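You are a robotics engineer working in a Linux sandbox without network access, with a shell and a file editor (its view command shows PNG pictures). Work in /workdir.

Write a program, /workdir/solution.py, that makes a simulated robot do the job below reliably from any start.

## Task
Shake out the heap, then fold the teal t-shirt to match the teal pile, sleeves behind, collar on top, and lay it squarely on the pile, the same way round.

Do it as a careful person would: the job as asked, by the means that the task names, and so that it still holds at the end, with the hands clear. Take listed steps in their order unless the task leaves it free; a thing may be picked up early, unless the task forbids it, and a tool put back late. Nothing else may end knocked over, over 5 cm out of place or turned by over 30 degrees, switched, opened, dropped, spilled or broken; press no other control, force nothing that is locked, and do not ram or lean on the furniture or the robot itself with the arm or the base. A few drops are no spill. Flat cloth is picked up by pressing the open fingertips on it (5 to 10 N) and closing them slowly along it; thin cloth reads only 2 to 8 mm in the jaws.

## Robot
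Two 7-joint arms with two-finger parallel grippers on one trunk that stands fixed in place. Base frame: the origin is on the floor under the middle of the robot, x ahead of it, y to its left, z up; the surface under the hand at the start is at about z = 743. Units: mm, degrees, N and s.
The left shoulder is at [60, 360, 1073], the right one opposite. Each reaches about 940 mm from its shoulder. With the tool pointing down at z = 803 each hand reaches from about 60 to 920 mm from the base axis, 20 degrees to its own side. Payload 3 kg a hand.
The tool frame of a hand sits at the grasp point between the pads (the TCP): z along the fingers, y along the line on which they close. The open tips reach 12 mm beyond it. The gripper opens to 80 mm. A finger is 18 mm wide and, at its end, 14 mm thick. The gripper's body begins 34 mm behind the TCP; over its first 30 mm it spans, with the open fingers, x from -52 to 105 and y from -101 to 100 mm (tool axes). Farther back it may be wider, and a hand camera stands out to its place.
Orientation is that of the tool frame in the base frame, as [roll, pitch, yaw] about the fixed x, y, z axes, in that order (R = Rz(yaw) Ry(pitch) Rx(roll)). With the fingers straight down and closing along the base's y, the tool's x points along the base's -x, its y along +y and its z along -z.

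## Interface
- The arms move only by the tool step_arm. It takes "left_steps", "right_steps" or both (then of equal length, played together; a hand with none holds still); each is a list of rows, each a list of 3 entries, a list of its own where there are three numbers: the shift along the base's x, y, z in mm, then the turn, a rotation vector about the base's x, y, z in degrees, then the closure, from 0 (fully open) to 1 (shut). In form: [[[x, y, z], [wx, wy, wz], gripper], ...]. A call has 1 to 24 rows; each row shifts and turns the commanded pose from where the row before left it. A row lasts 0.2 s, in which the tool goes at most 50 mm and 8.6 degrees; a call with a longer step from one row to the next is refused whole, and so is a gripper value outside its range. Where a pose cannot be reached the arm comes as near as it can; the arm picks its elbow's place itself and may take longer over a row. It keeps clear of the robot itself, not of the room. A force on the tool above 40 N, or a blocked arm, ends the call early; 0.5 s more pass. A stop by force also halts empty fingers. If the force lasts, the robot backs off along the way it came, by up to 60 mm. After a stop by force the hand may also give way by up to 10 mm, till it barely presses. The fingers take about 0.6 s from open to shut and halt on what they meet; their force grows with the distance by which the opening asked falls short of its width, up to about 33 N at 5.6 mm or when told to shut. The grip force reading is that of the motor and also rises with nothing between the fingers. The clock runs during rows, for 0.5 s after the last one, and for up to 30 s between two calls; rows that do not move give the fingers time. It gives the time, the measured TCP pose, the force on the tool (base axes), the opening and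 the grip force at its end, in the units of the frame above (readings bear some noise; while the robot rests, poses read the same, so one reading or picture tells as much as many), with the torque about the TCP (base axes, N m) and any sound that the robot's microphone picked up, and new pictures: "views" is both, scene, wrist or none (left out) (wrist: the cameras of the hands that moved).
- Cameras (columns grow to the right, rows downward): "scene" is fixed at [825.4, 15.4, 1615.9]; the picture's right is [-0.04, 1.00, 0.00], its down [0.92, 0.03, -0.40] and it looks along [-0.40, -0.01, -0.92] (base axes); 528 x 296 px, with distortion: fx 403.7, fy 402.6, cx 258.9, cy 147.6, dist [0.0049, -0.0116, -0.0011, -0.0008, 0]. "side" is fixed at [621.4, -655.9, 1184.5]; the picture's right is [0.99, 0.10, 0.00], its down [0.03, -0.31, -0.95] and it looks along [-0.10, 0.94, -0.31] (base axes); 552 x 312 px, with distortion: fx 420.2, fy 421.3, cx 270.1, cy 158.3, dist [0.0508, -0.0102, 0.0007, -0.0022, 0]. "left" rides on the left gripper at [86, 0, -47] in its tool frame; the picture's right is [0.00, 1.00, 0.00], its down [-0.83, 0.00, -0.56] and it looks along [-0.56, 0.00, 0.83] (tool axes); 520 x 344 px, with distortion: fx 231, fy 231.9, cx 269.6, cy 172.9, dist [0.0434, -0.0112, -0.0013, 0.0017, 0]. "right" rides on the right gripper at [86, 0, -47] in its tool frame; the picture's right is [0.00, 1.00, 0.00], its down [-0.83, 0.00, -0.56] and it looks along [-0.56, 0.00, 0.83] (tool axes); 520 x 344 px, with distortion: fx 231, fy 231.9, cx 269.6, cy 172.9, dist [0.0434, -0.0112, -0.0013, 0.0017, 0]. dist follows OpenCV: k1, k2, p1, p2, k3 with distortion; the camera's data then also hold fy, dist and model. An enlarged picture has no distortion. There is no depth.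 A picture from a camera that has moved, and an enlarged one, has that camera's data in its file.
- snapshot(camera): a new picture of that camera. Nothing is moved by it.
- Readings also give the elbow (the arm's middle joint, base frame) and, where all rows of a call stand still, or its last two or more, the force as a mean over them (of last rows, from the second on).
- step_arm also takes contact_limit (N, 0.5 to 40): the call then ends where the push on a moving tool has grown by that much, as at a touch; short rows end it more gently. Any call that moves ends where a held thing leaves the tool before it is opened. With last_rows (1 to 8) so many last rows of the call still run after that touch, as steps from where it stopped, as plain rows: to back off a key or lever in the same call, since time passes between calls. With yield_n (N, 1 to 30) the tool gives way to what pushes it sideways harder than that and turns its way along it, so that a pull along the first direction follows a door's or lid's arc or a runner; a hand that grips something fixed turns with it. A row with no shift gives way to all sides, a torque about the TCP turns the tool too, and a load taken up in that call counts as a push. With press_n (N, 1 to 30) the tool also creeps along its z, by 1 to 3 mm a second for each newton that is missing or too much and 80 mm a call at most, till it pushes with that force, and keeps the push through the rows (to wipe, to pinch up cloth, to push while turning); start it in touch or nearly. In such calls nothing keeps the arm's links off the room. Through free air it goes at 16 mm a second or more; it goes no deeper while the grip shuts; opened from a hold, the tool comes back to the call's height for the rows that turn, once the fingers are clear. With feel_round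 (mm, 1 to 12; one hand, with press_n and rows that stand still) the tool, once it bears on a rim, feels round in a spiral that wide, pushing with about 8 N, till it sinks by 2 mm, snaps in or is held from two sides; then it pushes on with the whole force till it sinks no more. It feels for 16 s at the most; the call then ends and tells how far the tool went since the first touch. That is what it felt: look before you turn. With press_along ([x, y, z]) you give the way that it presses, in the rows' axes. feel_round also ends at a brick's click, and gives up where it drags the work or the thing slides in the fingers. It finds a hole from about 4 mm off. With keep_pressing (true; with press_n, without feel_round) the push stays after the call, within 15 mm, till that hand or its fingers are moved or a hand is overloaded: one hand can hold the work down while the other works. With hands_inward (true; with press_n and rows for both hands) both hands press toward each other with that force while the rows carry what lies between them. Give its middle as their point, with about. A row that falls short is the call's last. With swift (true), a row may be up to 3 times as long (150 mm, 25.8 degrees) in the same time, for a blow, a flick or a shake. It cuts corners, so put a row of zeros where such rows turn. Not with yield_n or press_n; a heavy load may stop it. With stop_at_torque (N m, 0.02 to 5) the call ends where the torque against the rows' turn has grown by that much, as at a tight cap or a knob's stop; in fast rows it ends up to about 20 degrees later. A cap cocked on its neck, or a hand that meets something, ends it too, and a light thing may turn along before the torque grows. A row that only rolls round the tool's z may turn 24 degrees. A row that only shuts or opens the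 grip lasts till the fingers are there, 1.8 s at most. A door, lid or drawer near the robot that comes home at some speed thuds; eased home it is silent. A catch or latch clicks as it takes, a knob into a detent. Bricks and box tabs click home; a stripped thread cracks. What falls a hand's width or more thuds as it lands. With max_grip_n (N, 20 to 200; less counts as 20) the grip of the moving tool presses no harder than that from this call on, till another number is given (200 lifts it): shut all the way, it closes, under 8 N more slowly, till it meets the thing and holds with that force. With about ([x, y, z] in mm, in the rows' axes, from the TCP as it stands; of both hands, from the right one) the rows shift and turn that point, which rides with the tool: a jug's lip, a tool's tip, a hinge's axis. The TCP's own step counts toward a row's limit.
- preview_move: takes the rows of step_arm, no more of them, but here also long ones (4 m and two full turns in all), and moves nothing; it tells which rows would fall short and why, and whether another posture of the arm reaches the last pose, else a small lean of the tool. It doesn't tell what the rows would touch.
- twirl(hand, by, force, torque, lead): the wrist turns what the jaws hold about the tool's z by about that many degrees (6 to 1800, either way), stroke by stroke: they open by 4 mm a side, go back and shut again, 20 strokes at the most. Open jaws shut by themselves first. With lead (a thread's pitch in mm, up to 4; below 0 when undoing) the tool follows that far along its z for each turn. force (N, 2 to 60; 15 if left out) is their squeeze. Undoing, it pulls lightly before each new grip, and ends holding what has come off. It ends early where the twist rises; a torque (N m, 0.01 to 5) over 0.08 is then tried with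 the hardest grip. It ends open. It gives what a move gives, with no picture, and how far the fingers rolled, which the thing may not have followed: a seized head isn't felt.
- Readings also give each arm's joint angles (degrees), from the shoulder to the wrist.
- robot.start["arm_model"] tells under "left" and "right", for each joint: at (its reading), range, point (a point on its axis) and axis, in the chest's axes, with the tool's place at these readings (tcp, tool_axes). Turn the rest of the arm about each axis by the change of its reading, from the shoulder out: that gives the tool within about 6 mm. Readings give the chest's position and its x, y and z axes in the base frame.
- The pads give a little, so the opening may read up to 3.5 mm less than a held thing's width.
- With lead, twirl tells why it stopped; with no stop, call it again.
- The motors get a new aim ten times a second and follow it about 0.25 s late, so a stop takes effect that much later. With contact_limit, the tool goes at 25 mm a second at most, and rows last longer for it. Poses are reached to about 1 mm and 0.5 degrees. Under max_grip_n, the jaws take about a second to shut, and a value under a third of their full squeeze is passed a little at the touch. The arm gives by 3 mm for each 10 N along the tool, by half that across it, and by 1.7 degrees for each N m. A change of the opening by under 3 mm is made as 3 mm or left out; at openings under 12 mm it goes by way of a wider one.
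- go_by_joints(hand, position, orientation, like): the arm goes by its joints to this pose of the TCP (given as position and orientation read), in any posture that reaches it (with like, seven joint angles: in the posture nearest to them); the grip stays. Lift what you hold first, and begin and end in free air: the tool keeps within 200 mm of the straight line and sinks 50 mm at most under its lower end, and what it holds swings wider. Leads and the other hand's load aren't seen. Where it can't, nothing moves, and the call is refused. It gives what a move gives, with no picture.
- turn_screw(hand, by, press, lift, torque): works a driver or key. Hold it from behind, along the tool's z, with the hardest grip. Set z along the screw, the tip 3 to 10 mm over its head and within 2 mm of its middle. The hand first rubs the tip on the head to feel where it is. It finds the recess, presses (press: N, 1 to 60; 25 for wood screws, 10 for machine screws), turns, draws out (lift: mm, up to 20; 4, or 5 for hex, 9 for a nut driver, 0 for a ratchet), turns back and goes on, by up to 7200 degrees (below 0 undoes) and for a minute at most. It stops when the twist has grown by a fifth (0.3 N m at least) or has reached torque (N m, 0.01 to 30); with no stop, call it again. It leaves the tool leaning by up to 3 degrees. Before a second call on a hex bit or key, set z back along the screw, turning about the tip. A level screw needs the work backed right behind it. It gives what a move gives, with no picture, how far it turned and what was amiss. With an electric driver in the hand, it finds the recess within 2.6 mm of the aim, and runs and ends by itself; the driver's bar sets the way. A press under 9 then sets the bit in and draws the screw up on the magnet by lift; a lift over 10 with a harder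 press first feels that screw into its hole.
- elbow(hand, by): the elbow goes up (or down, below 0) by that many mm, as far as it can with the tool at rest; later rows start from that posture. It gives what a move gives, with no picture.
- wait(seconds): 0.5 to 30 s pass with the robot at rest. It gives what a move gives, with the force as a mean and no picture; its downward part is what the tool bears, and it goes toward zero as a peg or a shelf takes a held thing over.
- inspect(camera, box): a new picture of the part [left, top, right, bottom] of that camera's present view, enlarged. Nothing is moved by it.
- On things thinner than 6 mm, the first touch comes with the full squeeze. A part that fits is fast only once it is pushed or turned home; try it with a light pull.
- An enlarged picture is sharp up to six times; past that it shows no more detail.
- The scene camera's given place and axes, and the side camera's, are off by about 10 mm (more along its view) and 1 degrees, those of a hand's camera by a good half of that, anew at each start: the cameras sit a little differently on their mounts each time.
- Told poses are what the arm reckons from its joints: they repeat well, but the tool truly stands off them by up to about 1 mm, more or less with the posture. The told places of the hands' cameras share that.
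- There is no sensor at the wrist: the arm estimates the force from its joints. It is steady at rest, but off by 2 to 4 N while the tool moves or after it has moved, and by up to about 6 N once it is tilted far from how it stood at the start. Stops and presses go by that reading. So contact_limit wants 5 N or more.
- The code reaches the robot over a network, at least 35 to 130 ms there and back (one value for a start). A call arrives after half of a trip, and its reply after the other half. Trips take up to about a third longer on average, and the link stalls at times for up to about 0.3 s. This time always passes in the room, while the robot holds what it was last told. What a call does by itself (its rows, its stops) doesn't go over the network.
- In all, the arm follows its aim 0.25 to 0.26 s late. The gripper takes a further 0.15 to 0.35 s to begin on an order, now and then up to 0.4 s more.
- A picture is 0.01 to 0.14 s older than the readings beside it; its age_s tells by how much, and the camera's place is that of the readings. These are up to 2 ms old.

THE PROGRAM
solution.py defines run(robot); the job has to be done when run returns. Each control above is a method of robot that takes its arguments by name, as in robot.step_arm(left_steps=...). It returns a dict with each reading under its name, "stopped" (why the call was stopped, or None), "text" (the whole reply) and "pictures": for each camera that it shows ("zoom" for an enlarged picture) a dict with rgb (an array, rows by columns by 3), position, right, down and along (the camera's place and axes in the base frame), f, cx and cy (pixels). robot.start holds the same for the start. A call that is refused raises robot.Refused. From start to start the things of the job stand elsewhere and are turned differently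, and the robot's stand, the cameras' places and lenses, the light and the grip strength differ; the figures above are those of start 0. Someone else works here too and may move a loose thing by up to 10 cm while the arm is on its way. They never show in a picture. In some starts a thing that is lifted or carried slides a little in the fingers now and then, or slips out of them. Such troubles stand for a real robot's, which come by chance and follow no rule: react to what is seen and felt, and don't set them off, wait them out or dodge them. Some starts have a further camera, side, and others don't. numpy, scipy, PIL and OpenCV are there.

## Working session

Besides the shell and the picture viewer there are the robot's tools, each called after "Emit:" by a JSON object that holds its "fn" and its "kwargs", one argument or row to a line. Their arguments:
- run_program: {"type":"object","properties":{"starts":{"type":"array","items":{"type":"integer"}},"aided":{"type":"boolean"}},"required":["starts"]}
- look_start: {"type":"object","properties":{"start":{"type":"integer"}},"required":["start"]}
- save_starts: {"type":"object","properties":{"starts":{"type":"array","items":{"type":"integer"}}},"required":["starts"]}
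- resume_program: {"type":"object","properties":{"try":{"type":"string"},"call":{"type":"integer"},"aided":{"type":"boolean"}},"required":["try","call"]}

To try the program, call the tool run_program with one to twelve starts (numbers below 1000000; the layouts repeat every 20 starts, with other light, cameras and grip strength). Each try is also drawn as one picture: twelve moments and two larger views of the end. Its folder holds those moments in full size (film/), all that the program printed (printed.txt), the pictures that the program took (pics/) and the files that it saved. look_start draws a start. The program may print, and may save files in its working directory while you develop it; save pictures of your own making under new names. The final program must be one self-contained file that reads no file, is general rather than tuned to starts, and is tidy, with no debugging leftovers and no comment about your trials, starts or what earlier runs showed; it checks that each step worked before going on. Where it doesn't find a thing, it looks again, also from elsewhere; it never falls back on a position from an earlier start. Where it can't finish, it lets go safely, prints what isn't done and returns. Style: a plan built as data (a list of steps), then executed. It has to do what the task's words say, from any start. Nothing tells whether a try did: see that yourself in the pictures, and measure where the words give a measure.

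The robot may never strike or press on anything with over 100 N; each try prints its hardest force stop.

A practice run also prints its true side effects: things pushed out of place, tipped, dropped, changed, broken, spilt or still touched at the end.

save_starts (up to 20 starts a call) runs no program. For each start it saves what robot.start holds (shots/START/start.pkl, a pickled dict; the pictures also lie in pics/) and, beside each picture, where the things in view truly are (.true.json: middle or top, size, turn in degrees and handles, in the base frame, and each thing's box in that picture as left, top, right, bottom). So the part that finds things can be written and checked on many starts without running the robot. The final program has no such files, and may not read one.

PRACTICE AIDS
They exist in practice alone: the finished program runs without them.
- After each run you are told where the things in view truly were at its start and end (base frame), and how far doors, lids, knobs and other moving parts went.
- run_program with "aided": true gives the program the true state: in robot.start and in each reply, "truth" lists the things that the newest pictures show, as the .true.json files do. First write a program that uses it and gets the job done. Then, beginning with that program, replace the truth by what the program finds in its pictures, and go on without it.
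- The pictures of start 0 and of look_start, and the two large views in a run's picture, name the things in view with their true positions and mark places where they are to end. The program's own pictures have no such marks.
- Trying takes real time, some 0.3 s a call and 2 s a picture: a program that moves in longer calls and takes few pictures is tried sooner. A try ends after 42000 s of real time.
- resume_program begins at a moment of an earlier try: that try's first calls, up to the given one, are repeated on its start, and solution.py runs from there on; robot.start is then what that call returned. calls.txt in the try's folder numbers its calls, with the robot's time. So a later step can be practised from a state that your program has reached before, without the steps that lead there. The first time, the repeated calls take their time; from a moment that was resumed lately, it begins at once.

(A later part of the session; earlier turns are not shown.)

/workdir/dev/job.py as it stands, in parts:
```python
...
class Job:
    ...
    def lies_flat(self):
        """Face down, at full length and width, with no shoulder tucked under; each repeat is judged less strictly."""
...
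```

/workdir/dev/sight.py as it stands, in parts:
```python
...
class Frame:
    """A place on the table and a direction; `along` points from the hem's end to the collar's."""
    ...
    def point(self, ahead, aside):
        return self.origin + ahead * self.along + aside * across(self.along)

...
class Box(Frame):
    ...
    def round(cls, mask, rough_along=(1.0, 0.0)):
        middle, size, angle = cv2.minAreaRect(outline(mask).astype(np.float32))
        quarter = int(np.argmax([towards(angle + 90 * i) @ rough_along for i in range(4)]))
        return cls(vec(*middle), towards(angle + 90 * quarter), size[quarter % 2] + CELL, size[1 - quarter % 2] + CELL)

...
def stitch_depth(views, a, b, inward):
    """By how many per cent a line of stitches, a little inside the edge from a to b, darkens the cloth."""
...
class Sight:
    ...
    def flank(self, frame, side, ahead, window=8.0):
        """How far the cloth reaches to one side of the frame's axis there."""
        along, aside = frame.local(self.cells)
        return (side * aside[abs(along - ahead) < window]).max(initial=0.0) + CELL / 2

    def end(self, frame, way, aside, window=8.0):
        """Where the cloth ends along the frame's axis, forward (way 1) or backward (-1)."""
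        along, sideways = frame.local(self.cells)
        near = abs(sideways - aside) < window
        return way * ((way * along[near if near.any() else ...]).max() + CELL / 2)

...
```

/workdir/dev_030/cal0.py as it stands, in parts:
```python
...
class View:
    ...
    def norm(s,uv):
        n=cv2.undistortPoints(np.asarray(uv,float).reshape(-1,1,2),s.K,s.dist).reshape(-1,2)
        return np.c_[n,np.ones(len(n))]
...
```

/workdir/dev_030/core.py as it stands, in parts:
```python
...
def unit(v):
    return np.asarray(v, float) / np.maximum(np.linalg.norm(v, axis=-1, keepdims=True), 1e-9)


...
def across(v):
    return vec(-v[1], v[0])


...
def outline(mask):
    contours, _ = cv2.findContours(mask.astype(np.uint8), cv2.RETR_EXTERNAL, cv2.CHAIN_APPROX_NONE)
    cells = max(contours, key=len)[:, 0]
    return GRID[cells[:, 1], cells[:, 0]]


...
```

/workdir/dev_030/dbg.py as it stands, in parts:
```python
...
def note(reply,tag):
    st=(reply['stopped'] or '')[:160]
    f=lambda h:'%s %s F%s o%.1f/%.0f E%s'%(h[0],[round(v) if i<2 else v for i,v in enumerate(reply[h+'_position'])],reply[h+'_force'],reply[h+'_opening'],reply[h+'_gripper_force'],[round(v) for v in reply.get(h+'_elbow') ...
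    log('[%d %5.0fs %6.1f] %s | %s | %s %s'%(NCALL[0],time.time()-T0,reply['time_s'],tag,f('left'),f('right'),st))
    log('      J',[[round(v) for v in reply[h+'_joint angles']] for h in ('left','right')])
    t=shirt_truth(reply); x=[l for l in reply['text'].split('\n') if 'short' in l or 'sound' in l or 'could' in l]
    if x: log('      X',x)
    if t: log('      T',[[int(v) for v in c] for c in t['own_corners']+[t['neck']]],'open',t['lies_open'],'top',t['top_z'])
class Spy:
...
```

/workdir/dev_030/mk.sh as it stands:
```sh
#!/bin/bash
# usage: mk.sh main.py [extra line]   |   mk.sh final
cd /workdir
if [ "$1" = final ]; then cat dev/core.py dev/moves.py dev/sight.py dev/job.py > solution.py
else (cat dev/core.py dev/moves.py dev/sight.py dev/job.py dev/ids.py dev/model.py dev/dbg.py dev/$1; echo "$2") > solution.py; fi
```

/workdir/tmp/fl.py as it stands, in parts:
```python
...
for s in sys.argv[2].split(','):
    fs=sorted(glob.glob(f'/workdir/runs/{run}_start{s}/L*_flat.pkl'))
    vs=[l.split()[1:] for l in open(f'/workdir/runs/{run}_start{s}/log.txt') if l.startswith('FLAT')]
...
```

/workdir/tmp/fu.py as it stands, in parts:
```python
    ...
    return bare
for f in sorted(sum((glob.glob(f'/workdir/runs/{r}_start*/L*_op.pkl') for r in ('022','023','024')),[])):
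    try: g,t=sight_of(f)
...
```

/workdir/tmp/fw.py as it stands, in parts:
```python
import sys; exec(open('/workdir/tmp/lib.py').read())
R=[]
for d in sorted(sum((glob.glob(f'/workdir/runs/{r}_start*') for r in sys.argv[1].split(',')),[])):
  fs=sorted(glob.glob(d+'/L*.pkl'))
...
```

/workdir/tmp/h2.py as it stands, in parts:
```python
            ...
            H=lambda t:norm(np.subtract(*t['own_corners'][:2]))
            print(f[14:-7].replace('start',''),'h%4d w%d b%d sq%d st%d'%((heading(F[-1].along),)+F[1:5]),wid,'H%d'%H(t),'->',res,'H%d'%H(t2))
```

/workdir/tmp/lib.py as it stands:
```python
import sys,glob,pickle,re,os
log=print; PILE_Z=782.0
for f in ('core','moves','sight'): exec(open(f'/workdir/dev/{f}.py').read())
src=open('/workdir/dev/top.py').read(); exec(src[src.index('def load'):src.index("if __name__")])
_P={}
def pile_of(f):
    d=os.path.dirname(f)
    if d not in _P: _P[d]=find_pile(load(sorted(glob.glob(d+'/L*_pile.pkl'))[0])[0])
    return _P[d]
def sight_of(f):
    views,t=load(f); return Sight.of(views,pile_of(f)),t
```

View /workdir/v/t.png

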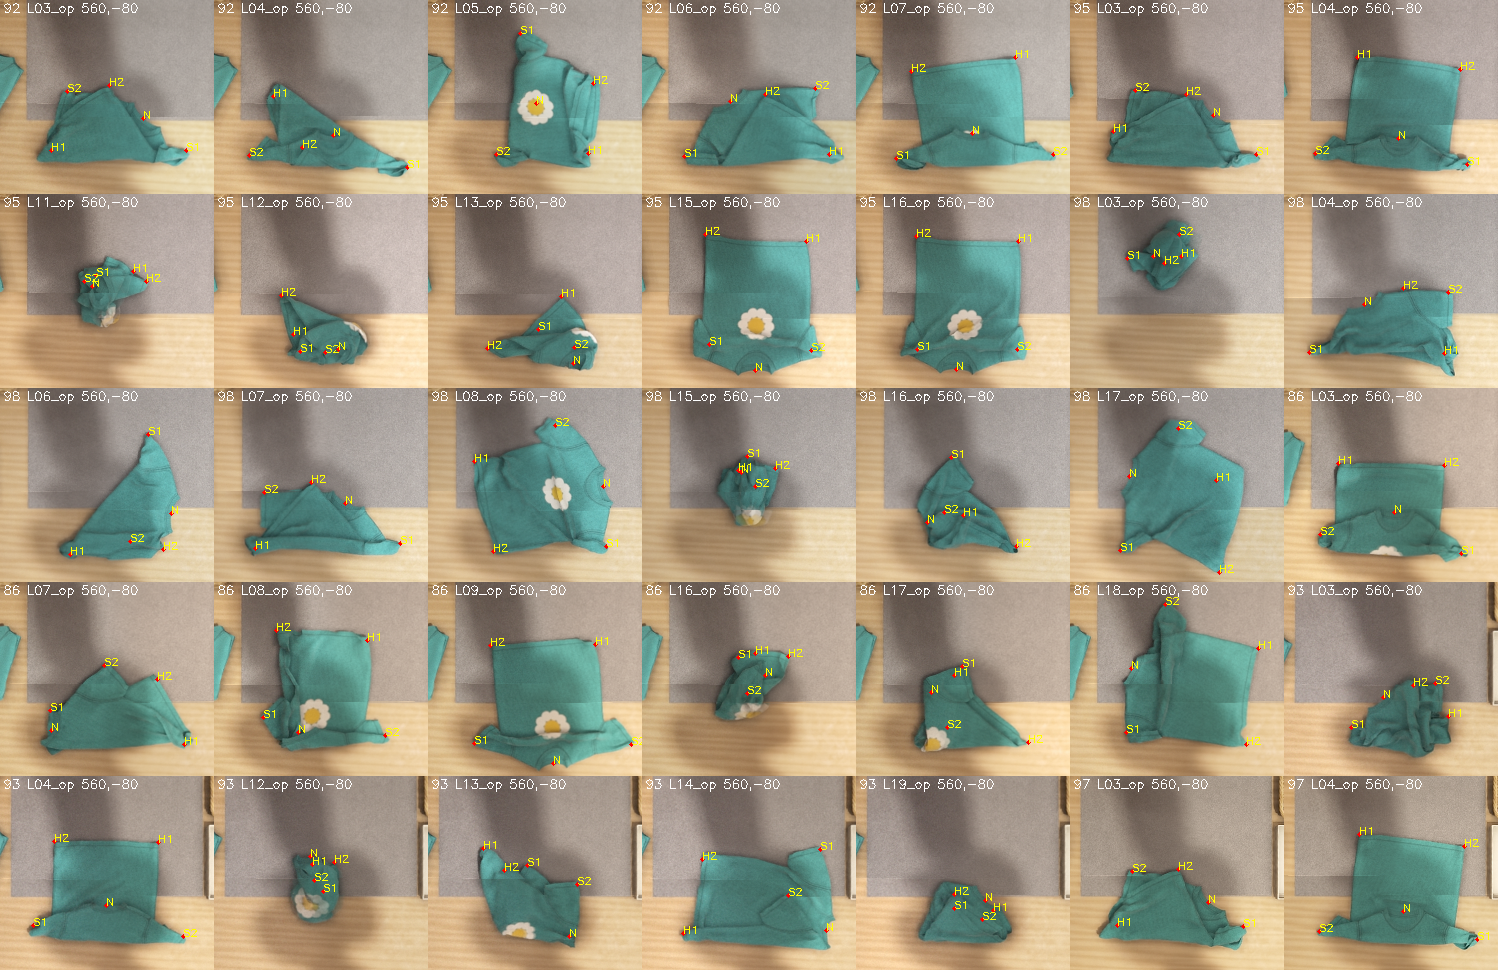

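```bash
cd /workdir; cat > tmp/h4.py <<'E'
import sys; exec(open('/workdir/tmp/lib.py').read())
for d in sorted(sum((glob.glob(f'/workdir/runs/{r}_start*') for r in sys.argv[1].split(',')),[])):
  for f in sorted(glob.glob(d+'/L*_op.pkl')+glob.glob(d+'/L*_flat.pkl')):
    self,t=sight_of(f)
    if not self: continue
    edge=outline(self.shape); H=np.array(t['own_corners'])[:2,:2]
    for a, b in itertools.combinations(self.tips, 2):
        width = norm(a.xy - b.xy); bulge = cdist(np.linspace(a.xy, b.xy, 20), edge).min(1).max()
        true=min(max(norm(a.xy-H[0]),norm(b.xy-H[1])),max(norm(a.xy-H[1]),norm(b.xy-H[0])))<45
        if 250 < width < 326 and bulge < 26:
            inward = across(unit(a.xy - b.xy)); frame = Frame((a.xy + b.xy) / 2, inward * np.sign(inward @ (self.cells.mean(0) - a.xy)))
            square = max(abs(self.flank(frame, side, ahead) - width / 2) for side in (1, -1) for ahead in (50, 100, 150))
            st = [stitch_depth(self.views, frame.origin, frame.point(0, aside), frame.along) for aside in (115, -115)]
            score=min(st) + 4 * (square < 25) + (width > 280)
            if (true and not (score>6 and square<24 and width>285)) or (not true and score>3.5): print(f[14:-4].replace('_start',' '),'TRUE' if true else 'false','w%d b%d sq%d'%(width,bulge,square),np.round(st,1),'score %.1f'%score,'f %.2f %.2f'%(a.filled,b.filled),'depth %d'%self.end(frame,1,0,100))
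        elif true and f.endswith('op.pkl'): print(f[14:-4].replace('_start',' '),'MISS w%d b%d'%(width,bulge))
E
python3 tmp/h4.py 029,030
```

```text
029 60/L05_flat TRUE w316 b6 sq8 [0.5 0. ] score 5.0 f 0.31 0.33 depth 417
029 62/L03_op MISS w251 b47
029 62/L03_op false w284 b24 sq136 [3.1 6.1] score 4.1 f 0.33 0.34 depth 301
029 63/L06_op MISS w174 b33
029 63/L06_op MISS w209 b38
029 65/L03_op MISS w174 b36
029 65/L04_op TRUE w264 b13 sq28 [17.7  4.6] score 4.6 f 0.36 0.33 depth 373
029 65/L06_flat TRUE w312 b8 sq3 [0.  3.9] score 5.0 f 0.32 0.34 depth 413
029 69/L05_op TRUE w306 b5 sq88 [10.2  4.3] score 5.3 f 0.31 0.21 depth 409
029 69/L06_flat TRUE w313 b4 sq16 [0.3 3.3] score 5.3 f 0.29 0.27 depth 425
029 72/L03_op MISS w185 b52
029 72/L04_op MISS w220 b4
029 72/L04_op TRUE w260 b8 sq28 [6.7 8.6] score 6.7 f 0.33 0.32 depth 390
029 72/L05_flat TRUE w316 b12 sq29 [ 2.4 12.9] score 3.4 f 0.29 0.34 depth 384
029 72/L06_op TRUE w273 b22 sq26 [8. 8.] score 8.0 f 0.27 0.37 depth 398
029 73/L03_op MISS w256 b69
029 73/L03_op false w299 b15 sq148 [4.2 3.4] score 4.4 f 0.34 0.24 depth 239
029 74/L04_flat TRUE w310 b10 sq9 [0.8 0. ] score 5.0 f 0.28 0.31 depth 424
029 75/L04_op TRUE w274 b7 sq16 [10.3  7.5] score 11.5 f 0.33 0.34 depth 367
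029 75/L06_flat false w325 b21 sq45 [8.5 4.7] score 5.7 f 0.37 0.32 depth 326
029 75/L07_flat TRUE w310 b12 sq18 [0. 0.] score 5.0 f 0.31 0.35 depth 386
029 75/L08_op TRUE w257 b5 sq10 [17.3  0.4] score 4.4 f 0.36 0.32 depth 422
029 75/L09_op TRUE w256 b20 sq50 [12.8  7.3] score 7.3 f 0.33 0.26 depth 400
029 77/L04_op TRUE w272 b12 sq6 [0.4 0. ] score 4.0 f 0.28 0.35 depth 364
029 78/L03_op MISS w193 b50
029 79/L12_op MISS w141 b36
029 79/L12_op MISS w124 b35
029 79/L12_op MISS w129 b30
029 79/L12_op MISS w112 b33
030 80/L03_op false w259 b23 sq11 [3.5 3.7] score 7.5 f 0.42 0.29 depth 348
030 80/L04_flat TRUE w314 b4 sq6 [ 0.  12.8] score 5.0 f 0.29 0.30 depth 428
030 82/L03_op MISS w260 b73
030 82/L03_op false w298 b17 sq148 [4.9 4.7] score 5.7 f 0.32 0.30 depth 244
030 82/L06_flat TRUE w316 b4 sq4 [0.9 0. ] score 5.0 f 0.32 0.28 depth 427
030 82/L12_op MISS w154 b23
030 82/L13_op TRUE w256 b11 sq69 [ 8.  16.6] score 8.0 f 0.32 0.34 depth 310
030 82/L14_flat TRUE w265 b13 sq25 [14.2  5.9] score 5.9 f 0.25 0.31 depth 415
030 82/L15_flat TRUE w284 b6 sq10 [8.7 0. ] score 5.0 f 0.25 0.35 depth 416
030 82/L16_flat TRUE w284 b6 sq18 [22.9  2.1] score 7.1 f 0.18 0.36 depth 417
030 85/L03_op MISS w237 b43
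030 85/L05_op MISS w256 b49
030 85/L06_op false w290 b24 sq43 [2.6 3. ] score 3.6 f 0.33 0.34 depth 388
030 85/L06_op TRUE w252 b14 sq14 [12.7  8.7] score 12.7 f 0.31 0.29 depth 404
030 85/L13_op TRUE w257 b16 sq82 [8.3 0. ] score 0.0 f 0.33 0.34 depth 181
030 85/L13_op MISS w219 b9
030 85/L14_op false w265 b12 sq16 [1.3 6.1] score 5.3 f 0.33 0.31 depth 374
030 85/L14_op MISS w259 b48
030 85/L16_op false w270 b25 sq49 [6.3 5.3] score 5.3 f 0.43 0.36 depth 406
030 85/L17_flat false w292 b10 sq167 [4.4 3.7] score 4.7 f 0.29 0.45 depth 320
030 86/L04_flat TRUE w316 b5 sq15 [0.  8.6] score 5.0 f 0.27 0.37 depth 418
030 86/L07_op MISS w228 b6
030 86/L08_op TRUE w269 b13 sq21 [ 6.1 12.5] score 10.1 f 0.36 0.28 depth 356
030 86/L16_op MISS w114 b10
030 86/L17_op MISS w290 b28
030 86/L18_op false w276 b19 sq147 [15.9  5.5] score 5.5 f 0.30 0.39 depth 384
030 86/L19_flat TRUE w308 b5 sq8 [0.6 1.5] score 5.6 f 0.35 0.39 depth 423
030 92/L05_op TRUE w253 b12 sq59 [ 1.9 12. ] score 1.9 f 0.31 0.36 depth 255
030 92/L05_op false w270 b15 sq82 [4.3 3.5] score 3.5 f 0.36 0.36 depth 372
030 92/L08_flat TRUE w322 b12 sq11 [8.3 0. ] score 5.0 f 0.29 0.32 depth 414
030 93/L03_op MISS w157 b38
030 93/L12_op MISS w60 b10
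030 93/L14_op TRUE w261 b19 sq24 [3.4 3.4] score 7.4 f 0.32 0.27 depth 434
030 94/L04_flat TRUE w314 b6 sq3 [0. 0.] score 5.0 f 0.29 0.31 depth 417
030 95/L13_op TRUE w268 b19 sq130 [10.5  4.8] score 4.8 f 0.30 0.25 depth 220
030 95/L14_flat TRUE w268 b9 sq29 [6.9 6.6] score 6.6 f 0.34 0.26 depth 417
030 95/L15_op TRUE w296 b9 sq29 [12.  13.2] score 13.0 f 0.34 0.28 depth 411
030 95/L17_flat TRUE w318 b13 sq10 [0. 5.] score 5.0 f 0.29 0.24 depth 402
030 97/L03_op false w270 b17 sq110 [4.1 7.2] score 4.1 f 0.33 0.35 depth 245
030 97/L04_op false w304 b22 sq21 [0.  1.8] score 5.0 f 0.31 0.40 depth 406
030 97/L05_flat TRUE w308 b6 sq13 [0.8 6.1] score 5.8 f 0.28 0.36 depth 427
030 98/L04_op false w303 b21 sq72 [4.7 5.5] score 5.7 f 0.19 0.43 depth 237
030 98/L04_op MISS w252 b75
030 98/L06_op TRUE w275 b21 sq108 [0. 0.] score 0.0 f 0.38 0.34 depth 368
030 98/L06_op MISS w246 b9
030 98/L06_op MISS w312 b34
030 98/L06_op TRUE w285 b21 sq102 [0. 0.] score 1.0 f 0.29 0.41 depth 261
030 98/L07_op MISS w261 b52
030 98/L07_op MISS w278 b70
030 98/L09_flat false w258 b17 sq148 [3.7 3.8] score 3.7 f 0.44 0.37 depth 326
030 98/L15_op MISS w162 b26
```

```bash
cd /workdir; bash dev/mk.sh d2.py; python3 tmp/m2.py 0,12,18,15,3 fheg; bash dev/mk.sh d2.py "DRY=True"; python3 tmp/m.py 2 2>&1 | tail -3 | cut -c1-200; bash dev/mk.sh d2.py; cat > tmp/lf.py <<'E'
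import sys; exec(open('/workdir/tmp/lib.py').read()); exec(open('/workdir/dev/job.py').read())
for f in sorted(glob.glob('/workdir/runs/030_start*/L*_flat.pkl')):
    j=Job.__new__(Job); j.sight,t=sight_of(f); r=[]
    for j.layings in (1,2,3): r.append(int(bool(j.lies_flat())))
    print(f[23:-9],*r,end=' | ')
E
python3 tmp/lf.py
```

```text
0 1 0.0 | 0.0 | 0.2 | 12.4 | 0.0
0 -1 0.0 | 0.0 | 0.0 | 12.4 | 0.0
12 1 0.0 | 0.0 | 0.0 | 0.0 | 0.0
12 -1 0.0 | 0.0 | 0.0 | 0.0 | 0.0
18 1 0.0 | 0.0 | 0.3 | 1.3 | 0.0
18 -1 0.0 | 0.0 | 0.0 | 0.2 | 0.0
15 1 0.0 | 0.0 | 0.0 | 11.5 | 0.0
15 -1 0.0 | 0.0 | 0.0 | 11.5 | 0.0
3 1 0.0 | 0.0 | 0.0 | 0.0 | 0.0
3 -1 0.0 | 0.0 | 0.0 | 0.0 | 0.0
Not done: shake out the heap; lay the shirt flat on its front; fold the first side in; fold the second side in; fold the hem up to the collar; turn the shirt over onto the pile
2 510.8499999999998 23.56791877746582
[]
80/L04 1 1 1 | 82/L04 0 0 0 | 82/L05 0 0 0 | 82/L06 1 1 1 | 82/L14 0 0 0 | 82/L15 0 0 0 | 82/L16 0 0 0 | 85/L07 0 0 0 | 85/L08 0 0 0 | 85/L09 0 0 1 | 85/L15 0 0 0 | 85/L17 0 0 0 | 85/L18 0 0 0 | 86/L04 1 1 1 | 86/L10 0 1 1 | 86/L19 1 1 1 | 89/L04 1 1 1 | 92/L08 0 1 1 | 93/L05 0 0 0 | 93/L06 0 0 1 | 93/L15 0 0 0 | 94/L04 1 1 1 | 95/L05 1 1 1 | 95/L14 0 0 0 | 95/L17 1 1 1 | 97/L05 1 1 1 | 98/L05 0 0 0 | 98/L09 0 1 1 | 99/L04 1 1 1 | 
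```

Emit:
{"fn": "run_program", "kwargs": {
  "starts": [101,103,104,107,108,110,111,116,118,113,105,102],
  "aided": true
}}

```text
start 101: the program ran to its end; ended at 467 s after 282 calls; force stops 0; side effects: none; picture: runs/031_start101/film.png
truly, at the start (base frame, mm): teal t-shirt middle [673.0, -27.0, 775.0], its own corners (two of the hem, then the upper outer ends) [[594.0, -32.0, 744.0], [666.0, -23.0, 744.0], [722.0, -126.0, 744.0], [618.0, 49.0, 744.0]], the middle of its top edge [757.0, -49.0, 748.0], 20% lying open; folded teal t-shirt middle [609.0, 280.0, 771.0], turned -95.0 degrees; folded teal t-shirt middle [619.0, 278.0, 750.0], turned -98.0 degrees; wicker basket middle [945.0, 343.0, 785.0], turned -90.0 degrees
truly, at the end (base frame, mm): teal t-shirt middle [595.0, 291.0, 795.0], its own corners (two of the hem, then the upper outer ends) [[681.0, 371.0, 782.0], [660.0, 227.0, 795.0], [613.0, 224.0, 803.0], [671.0, 324.0, 788.0]], the middle of its top edge [716.0, 267.0, 783.0], 29% lying open; folded teal t-shirt middle [609.0, 280.0, 771.0], turned -95.0 degrees; folded teal t-shirt middle [619.0, 278.0, 750.0], turned -98.0 degrees

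start 103: the program ran to its end; ended at 196 s after 131 calls; force stops 0; side effects: none; picture: runs/031_start103/film.png
truly, at the start (base frame, mm): teal t-shirt middle [673.0, -28.0, 775.0], its own corners (two of the hem, then the upper outer ends) [[594.0, -33.0, 744.0], [666.0, -23.0, 744.0], [722.0, -126.0, 744.0], [618.0, 49.0, 744.0]], the middle of its top edge [757.0, -49.0, 748.0], 20% lying open; folded teal t-shirt middle [591.0, 284.0, 771.0], turned -99.0 degrees; folded teal t-shirt middle [601.0, 281.0, 750.0], turned -101.0 degrees; wicker basket middle [935.0, 336.0, 785.0], turned -87.0 degrees; gift tray middle [592.0, -578.0, 755.0], turned -90.0 degrees
truly, at the end (base frame, mm): teal t-shirt middle [583.0, 290.0, 798.0], its own corners (two of the hem, then the upper outer ends) [[660.0, 342.0, 792.0], [665.0, 241.0, 791.0], [589.0, 230.0, 802.0], [643.0, 281.0, 800.0]], the middle of its top edge [690.0, 258.0, 784.0], 27% lying open; folded teal t-shirt middle [591.0, 284.0, 771.0], turned -99.0 degrees; folded teal t-shirt middle [601.0, 281.0, 750.0], turned -101.0 degrees

start 104: the program ran to its end; ended at 201 s after 137 calls; force stops 0; side effects: none; picture: runs/031_start104/film.png
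truly, at the start (base frame, mm): teal t-shirt middle [667.0, -46.0, 775.0], its own corners (two of the hem, then the upper outer ends) [[746.0, -41.0, 744.0], [674.0, -51.0, 744.0], [618.0, 52.0, 744.0], [722.0, -123.0, 744.0]], the middle of its top edge [583.0, -24.0, 748.0], 20% lying open; folded teal t-shirt middle [643.0, 288.0, 771.0], turned -90.0 degrees; folded teal t-shirt middle [653.0, 291.0, 750.0], turned -93.0 degrees; gift tray middle [592.0, -577.0, 755.0], turned -90.0 degrees
truly, at the end (base frame, mm): teal t-shirt middle [635.0, 287.0, 797.0], its own corners (two of the hem, then the upper outer ends) [[704.0, 315.0, 787.0], [695.0, 238.0, 787.0], [680.0, 298.0, 806.0], [670.0, 279.0, 800.0]], the middle of its top edge [764.0, 288.0, 777.0], 31% lying open; folded teal t-shirt middle [643.0, 288.0, 771.0], turned -90.0 degrees; folded teal t-shirt middle [653.0, 291.0, 750.0], turned -93.0 degrees

start 107: the program ran to its end; ended at 293 s after 191 calls; force stops 0; side effects: none; picture: runs/031_start107/film.png
truly, at the start (base frame, mm): teal t-shirt middle [669.0, -23.0, 778.0], its own corners (two of the hem, then the upper outer ends) [[677.0, 20.0, 744.0], [697.0, -30.0, 745.0], [680.0, -139.0, 744.0], [612.0, 16.0, 744.0]], the middle of its top edge [669.0, -53.0, 800.0], 18% lying open; folded teal t-shirt middle [635.0, 303.0, 771.0], turned -76.0 degrees; folded teal t-shirt middle [645.0, 315.0, 750.0], turned -79.0 degrees
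truly, at the end (base frame, mm): teal t-shirt middle [617.0, 300.0, 797.0], its own corners (two of the hem, then the upper outer ends) [[652.0, 373.0, 790.0], [684.0, 239.0, 783.0], [652.0, 291.0, 809.0], [652.0, 367.0, 787.0]], the middle of its top edge [743.0, 333.0, 783.0], 32% lying open; folded teal t-shirt middle [635.0, 303.0, 771.0], turned -76.0 degrees; folded teal t-shirt middle [645.0, 315.0, 750.0], turned -79.0 degrees

start 108: the program ran to its end; ended at 192 s after 132 calls; force stops 0; side effects: none; picture: runs/031_start108/film.png
truly, at the start (base frame, mm): teal t-shirt middle [667.0, -46.0, 775.0], its own corners (two of the hem, then the upper outer ends) [[746.0, -41.0, 744.0], [674.0, -51.0, 744.0], [618.0, 52.0, 744.0], [722.0, -123.0, 744.0]], the middle of its top edge [583.0, -24.0, 748.0], 20% lying open; folded teal t-shirt middle [618.0, 276.0, 771.0], turned -69.0 degrees; folded teal t-shirt middle [626.0, 285.0, 750.0], turned -71.0 degrees; gift tray middle [592.0, -577.0, 755.0], turned -90.0 degrees; red scarf middle [794.0, -589.0, 769.0], its own corners [[861.0, -476.0, 748.0], [742.0, -441.0, 769.0], [729.0, -656.0, 763.0], [862.0, -689.0, 751.0]], 27% lying open; small wicker basket middle [796.0, -587.0, 760.0], turned -90.0 degrees
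truly, at the end (base frame, mm): teal t-shirt middle [602.0, 265.0, 797.0], its own corners (two of the hem, then the upper outer ends) [[661.0, 313.0, 789.0], [681.0, 246.0, 793.0], [627.0, 322.0, 807.0], [629.0, 244.0, 792.0]], the middle of its top edge [715.0, 314.0, 783.0], 29% lying open; folded teal t-shirt middle [618.0, 276.0, 771.0], turned -69.0 degrees; folded teal t-shirt middle [626.0, 285.0, 750.0], turned -71.0 degrees

start 110: the program ran to its end; ended at 295 s after 190 calls; force stops 0; side effects: none; picture: runs/031_start110/film.png
truly, at the start (base frame, mm): teal t-shirt middle [669.0, -23.0, 778.0], its own corners (two of the hem, then the upper outer ends) [[677.0, 20.0, 744.0], [697.0, -30.0, 745.0], [680.0, -139.0, 744.0], [612.0, 16.0, 744.0]], the middle of its top edge [669.0, -53.0, 800.0], 18% lying open; folded teal t-shirt middle [633.0, 301.0, 771.0], turned -86.0 degrees; folded teal t-shirt middle [645.0, 308.0, 750.0], turned -88.0 degrees; gift tray middle [592.0, -577.0, 755.0], turned -90.0 degrees; red scarf middle [794.0, -589.0, 769.0], its own corners [[861.0, -476.0, 748.0], [742.0, -441.0, 769.0], [729.0, -656.0, 763.0], [862.0, -689.0, 751.0]], 27% lying open; small wicker basket middle [796.0, -587.0, 760.0], turned -90.0 degrees; wicker basket middle [945.0, 343.0, 785.0], turned -90.0 degrees
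truly, at the end (base frame, mm): teal t-shirt middle [619.0, 307.0, 796.0], its own corners (two of the hem, then the upper outer ends) [[701.0, 396.0, 786.0], [714.0, 247.0, 790.0], [674.0, 249.0, 797.0], [669.0, 378.0, 798.0]], the middle of its top edge [737.0, 321.0, 783.0], 30% lying open; folded teal t-shirt middle [633.0, 301.0, 771.0], turned -86.0 degrees; folded teal t-shirt middle [645.0, 308.0, 750.0], turned -88.0 degrees

start 111: the program ran to its end; ended at 324 s after 199 calls; force stops 0; side effects: none; picture: runs/031_start111/film.png
truly, at the start (base frame, mm): teal t-shirt middle [669.0, -23.0, 778.0], its own corners (two of the hem, then the upper outer ends) [[677.0, 20.0, 744.0], [697.0, -30.0, 745.0], [680.0, -139.0, 744.0], [612.0, 16.0, 744.0]], the middle of its top edge [669.0, -53.0, 800.0], 18% lying open; folded teal t-shirt middle [634.0, 294.0, 771.0], turned -95.0 degrees; folded teal t-shirt middle [644.0, 292.0, 750.0], turned -97.0 degrees
truly, at the end (base frame, mm): teal t-shirt middle [623.0, 290.0, 796.0], its own corners (two of the hem, then the upper outer ends) [[716.0, 346.0, 789.0], [689.0, 258.0, 793.0], [675.0, 230.0, 797.0], [656.0, 316.0, 801.0]], the middle of its top edge [741.0, 272.0, 783.0], 28% lying open; folded teal t-shirt middle [634.0, 294.0, 771.0], turned -95.0 degrees; folded teal t-shirt middle [644.0, 292.0, 750.0], turned -97.0 degrees

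start 116: the program ran to its end; ended at 205 s after 134 calls; force stops 0; side effects: none; picture: runs/031_start116/film.png
truly, at the start (base frame, mm): teal t-shirt middle [673.0, -27.0, 775.0], its own corners (two of the hem, then the upper outer ends) [[594.0, -32.0, 744.0], [666.0, -23.0, 744.0], [722.0, -126.0, 744.0], [618.0, 49.0, 744.0]], the middle of its top edge [757.0, -49.0, 748.0], 20% lying open; folded teal t-shirt middle [597.0, 308.0, 771.0], turned -103.0 degrees; folded teal t-shirt middle [606.0, 306.0, 750.0], turned -105.0 degrees; gift tray middle [592.0, -577.0, 755.0], turned -90.0 degrees
truly, at the end (base frame, mm): teal t-shirt middle [594.0, 305.0, 796.0], its own corners (two of the hem, then the upper outer ends) [[681.0, 363.0, 796.0], [649.0, 229.0, 795.0], [616.0, 224.0, 806.0], [618.0, 322.0, 789.0]], the middle of its top edge [705.0, 274.0, 782.0], 28% lying open; folded teal t-shirt middle [597.0, 308.0, 771.0], turned -102.0 degrees; folded teal t-shirt middle [606.0, 306.0, 750.0], turned -105.0 degrees

start 118: the program ran to its end; ended at 747 s after 424 calls; force stops 0; side effects: none; picture: runs/031_start118/film.png
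truly, at the start (base frame, mm): teal t-shirt middle [671.0, -50.0, 778.0], its own corners (two of the hem, then the upper outer ends) [[663.0, -93.0, 744.0], [643.0, -43.0, 745.0], [660.0, 66.0, 744.0], [728.0, -89.0, 744.0]], the middle of its top edge [671.0, -20.0, 800.0], 18% lying open; folded teal t-shirt middle [590.0, 361.0, 771.0], turned -86.0 degrees; folded teal t-shirt middle [602.0, 368.0, 750.0], turned -88.0 degrees; wicker basket middle [945.0, 343.0, 785.0], turned -90.0 degrees; gift tray middle [592.0, -577.0, 755.0], turned -90.0 degrees
truly, at the end (base frame, mm): teal t-shirt middle [546.0, 49.0, 770.0], its own corners (two of the hem, then the upper outer ends) [[575.0, 78.0, 747.0], [490.0, 60.0, 748.0], [480.0, 27.0, 762.0], [618.0, 43.0, 752.0]], the middle of its top edge [547.0, 77.0, 745.0], 18% lying open
shake out the heap: the cloth slipped out
shake out the heap: the cloth slipped out
shake out the heap: the cloth slipped out
shake out the heap: the cloth slipped out
shake out the heap: the cloth slipped out
turn the shirt over onto the pile: stopped in row 7 (left hand): the arm was blocked; the commanded pose is now the measured one

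start 113: the program ran to its end; ended at 645 s after 426 calls; force stops 1, the hardest at 40 N; side effects: none; picture: runs/031_start113/film.png
truly, at the start (base frame, mm): teal t-shirt middle [671.0, 0.0, 778.0], its own corners (two of the hem, then the upper outer ends) [[663.0, -44.0, 744.0], [643.0, 6.0, 745.0], [660.0, 115.0, 744.0], [728.0, -39.0, 744.0]], the middle of its top edge [671.0, 29.0, 800.0], 18% lying open; folded teal t-shirt middle [613.0, 334.0, 771.0], turned -110.0 degrees; folded teal t-shirt middle [622.0, 337.0, 750.0], turned -113.0 degrees; gift tray middle [592.0, -528.0, 755.0], turned -90.0 degrees; red scarf middle [794.0, -539.0, 769.0], its own corners [[861.0, -426.0, 748.0], [742.0, -392.0, 769.0], [728.0, -607.0, 763.0], [862.0, -639.0, 751.0]], 27% lying open
truly, at the end (base frame, mm): teal t-shirt middle [599.0, 342.0, 797.0], its own corners (two of the hem, then the upper outer ends) [[691.0, 354.0, 795.0], [656.0, 251.0, 790.0], [638.0, 335.0, 797.0], [670.0, 402.0, 798.0]], the middle of its top edge [696.0, 300.0, 784.0], 26% lying open; folded teal t-shirt middle [613.0, 334.0, 771.0], turned -110.0 degrees; folded teal t-shirt middle [622.0, 337.0, 750.0], turned -113.0 degrees
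The shirt on the pile: sticks out

start 105: the program ran to its end; ended at 401 s after 255 calls; force stops 0; side effects: none; picture: runs/031_start105/film.png
truly, at the start (base frame, mm): teal t-shirt middle [669.0, -23.0, 778.0], its own corners (two of the hem, then the upper outer ends) [[677.0, 20.0, 744.0], [697.0, -30.0, 745.0], [680.0, -139.0, 744.0], [612.0, 16.0, 744.0]], the middle of its top edge [669.0, -53.0, 800.0], 18% lying open; folded teal t-shirt middle [659.0, 283.0, 771.0], turned -93.0 degrees; folded teal t-shirt middle [669.0, 283.0, 750.0], turned -96.0 degrees
truly, at the end (base frame, mm): teal t-shirt middle [653.0, 287.0, 797.0], its own corners (two of the hem, then the upper outer ends) [[741.0, 351.0, 786.0], [720.0, 235.0, 797.0], [665.0, 231.0, 811.0], [718.0, 339.0, 794.0]], the middle of its top edge [773.0, 270.0, 783.0], 28% lying open; folded teal t-shirt middle [659.0, 283.0, 771.0], turned -93.0 degrees; folded teal t-shirt middle [669.0, 283.0, 750.0], turned -96.0 degrees
shake out the heap: the fingers catch no cloth

start 102: the program ran to its end; ended at 236 s after 153 calls; force stops 0; side effects: none; picture: runs/031_start102/film.png
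truly, at the start (base frame, mm): teal t-shirt middle [671.0, -50.0, 778.0], its own corners (two of the hem, then the upper outer ends) [[663.0, -93.0, 744.0], [643.0, -43.0, 745.0], [660.0, 66.0, 744.0], [728.0, -89.0, 744.0]], the middle of its top edge [671.0, -20.0, 800.0], 18% lying open; folded teal t-shirt middle [647.0, 292.0, 771.0], turned -66.0 degrees; folded teal t-shirt middle [654.0, 298.0, 750.0], turned -68.0 degrees; wicker basket middle [947.0, 336.0, 785.0], turned -88.0 degrees
truly, at the end (base frame, mm): teal t-shirt middle [630.0, 280.0, 796.0], its own corners (two of the hem, then the upper outer ends) [[696.0, 392.0, 789.0], [710.0, 274.0, 794.0], [668.0, 328.0, 799.0], [657.0, 259.0, 800.0]], the middle of its top edge [738.0, 326.0, 783.0], 29% lying open; folded teal t-shirt middle [647.0, 292.0, 771.0], turned -66.0 degrees; folded teal t-shirt middle [654.0, 298.0, 750.0], turned -68.0 degrees
```

```bash
cd /workdir; for s in 101 103 104 107 108 110 111 116 118 113 105 102; do echo "$s: $(grep -h '^STEP\|^TROUBLE\|^FETCH\|^late' runs/031_start$s/log.txt | sed 's/STEP //; s/True/+/; s/False/-/; s/ [0-9]*$//' | cut -c1-30 | tr '\n' '|')"; grep -h FAULTS runs/031_start$s/log.txt | sed "s/'//g"; done; python3 tmp/tf.py 031 | sed "s/, / /g"; python3 tmp/en.py 031 101,103,104,107,108,110,111,116,113,105,102 -1 0.8 >/dev/null
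```

```text
101: survey +|op +|flat +|side1 +|side2 -|op +|flat -|flat -|flat -|op +|flat +|side1 +|side2 +|half +|end +|
FAULTS {sticks out: 0.85, too wide: 0.25, not square: 0.68, off the middle: 0.61, collar out of place: 0.49, creased: 0.28, wrinkled: 0.3}
103: survey +|op +|flat +|side1 +|side2 +|half +|end +|
FAULTS {sticks out: 0.29, too wide: -0.09, not square: 0.45, off the middle: 0.49, collar out of place: 1.0, creased: 0.41, wrinkled: 0.59}
104: survey +|op +|flat +|side1 +|side2 +|half +|end +|
FAULTS {sticks out: 0.67, too wide: 0.58, not square: 0.54, off the middle: 0.67, collar out of place: 0.62, creased: 0.32, wrinkled: 0.43}
107: survey +|op +|flat -|flat -|op +|flat +|side1 +|side2 +|half +|end +|
FAULTS {sticks out: 0.75, too wide: 0.85, not square: 0.47, off the middle: 0.14, collar out of place: 0.41, creased: 0.41, wrinkled: 0.57}
108: survey +|op +|flat +|side1 +|side2 +|half +|end +|
FAULTS {sticks out: 0.68, too wide: 0.12, not square: 0.7, off the middle: 0.23, collar out of place: 0.62, creased: 0.4, wrinkled: 0.88}
110: survey +|op -|op -|op +|flat +|side1 +|side2 +|half +|end +|
FAULTS {sticks out: 0.64, too wide: 0.5, not square: 0.54, off the middle: 0.22, collar out of place: 0.43, creased: 0.4, wrinkled: 0.47}
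111: survey +|op -|op -|op +|flat -|flat +|side1 +|side2 +|half +|end +|
FAULTS {sticks out: 0.29, too wide: -0.01, not square: 0.24, off the middle: 0.61, collar out of place: 0.52, creased: 0.48, wrinkled: 0.61}
116: survey +|op +|flat +|side1 +|side2 +|half +|end +|
FAULTS {sticks out: 0.42, too wide: 0.35, not square: 0.58, off the middle: 0.68, collar out of place: 0.67, creased: 0.32, wrinkled: 0.0}
118: survey +|op -|TROUBLE the cloth slipped out|op -|op -|TROUBLE the cloth slipped out|op -|op -|op +|flat +|side1 -|op -|TROUBLE the cloth slipped out|op -|op +|flat -|TROUBLE the cloth slipped out|op -|TROUBLE the cloth slipped out|op -|op -|op -|op +|flat +|side1 +|side2 +|half +|TROUBLE stopped in row 7 (left|end -|late|
113: survey +|op -|op -|op -|op -|op +|flat +|side1 +|side2 +|half +|end -|FETCH|op -|op -|op -|op -|op +|flat +|side1 +|side2 +|half +|end +|
FAULTS {sticks out: 1.21, too wide: 0.61, not square: 0.75, off the middle: 0.59, collar out of place: 0.51, creased: 0.41, wrinkled: 0.58}
FAULTS {sticks out: 0.55, too wide: 0.23, not square: 0.86, off the middle: 0.23, collar out of place: 0.59, creased: 0.55, wrinkled: 1.05}
105: survey +|TROUBLE the fingers catch no c|op -|op -|op -|op -|op -|op -|op +|flat +|side1 +|side2 +|half +|end +|
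FAULTS {sticks out: 0.53, too wide: 0.31, not square: 0.43, off the middle: 0.81, collar out of place: 0.67, creased: 0.08, wrinkled: 0.61}
102: survey +|op -|op +|flat +|side1 +|side2 +|half +|end +|
FAULTS {sticks out: 0.71, too wide: 0.36, not square: 0.54, off the middle: 0.51, collar out of place: 0.48, creased: 0.64, wrinkled: 0.5}
031_101/L17 h  90 fold -121 tips 111 | mid -15,10 N 108,-4 fl -46,10 H 64,55 | b 215 219 [[98 105 106] [-77 -80 -79]]
031_102/L10 h -90 fold -120 tips 104 | mid -20,-4 N 97,-6 fl -60,-9 H 85,50 | b 209 214 [[82 87 89] [-93 -100 -102]]
031_103/L09 h  90 fold -110 tips 113 | mid -9,5 N 102,-10 fl -41,4 H 59,80 | b 208 210 [[94 98 97] [-85 -79 -79]]
031_104/L09 h -91 fold -109 tips 124 | mid -8,-1 N 121,0 fl -39,3 H 61,52 | b 216 222 [[85 92 94] [-92 -100 -101]]
031_105/L15 h  88 fold -107 tips 119 | mid -6,4 N 115,-7 fl -33,1 H 78,63 | b 213 217 [[96 100 102] [-89 -84 -85]]
031_107/L12 h -89 fold -123 tips 118 | mid -18,1 N 112,3 fl -50,1 H 33,32 | b 220 225 [[93 102 103] [-101 -98 -94]]
031_108/L09 h -92 fold -121 tips 119 | mid -19,-5 N 104,1 fl -54,-6 H 53,48 | b 221 223 [[82 84 86] [-95 -103 -95]]
031_110/L11 h  88 fold -115 tips 115 | mid -14,7 N 105,13 fl -49,4 H 74,77 | b 216 220 [[97 103 105] [-90 -88 -92]]
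031_111/L12 h -89 fold -110 tips 111 | mid -11,-5 N 109,-13 fl -43,-8 H 77,58 | b 213 218 [[84 88 89] [-93 -95 -94]]
031_113/L13 h  89 fold -132 tips 112 | mid -27,6 N 98,3 fl -50,11 H 46,25 | b 214 220 [[104 97 92] [-80 -98 -80]]
031_113/L24 h  85 fold -118 tips 105 | mid -16,3 N 90,-4 fl -56,0 H 66,69 | b 212 211 [[92 93 92] [-79 -94 -97]]
031_116/L09 h  88 fold -109 tips 115 | mid -2,-4 N 113,-9 fl -39,0 H 69,68 | b 213 216 [[92 93 96] [-84 -91 -97]]
[-116.5  114.   -14.5    2.   106.5   -4.   -47.5    1.    65.    56.5
  213.5  218.5] [ 7.2  5.6  6.6  5.   8.3  6.9  7.6  6.  14.1 15.9  3.7  4.4]
```

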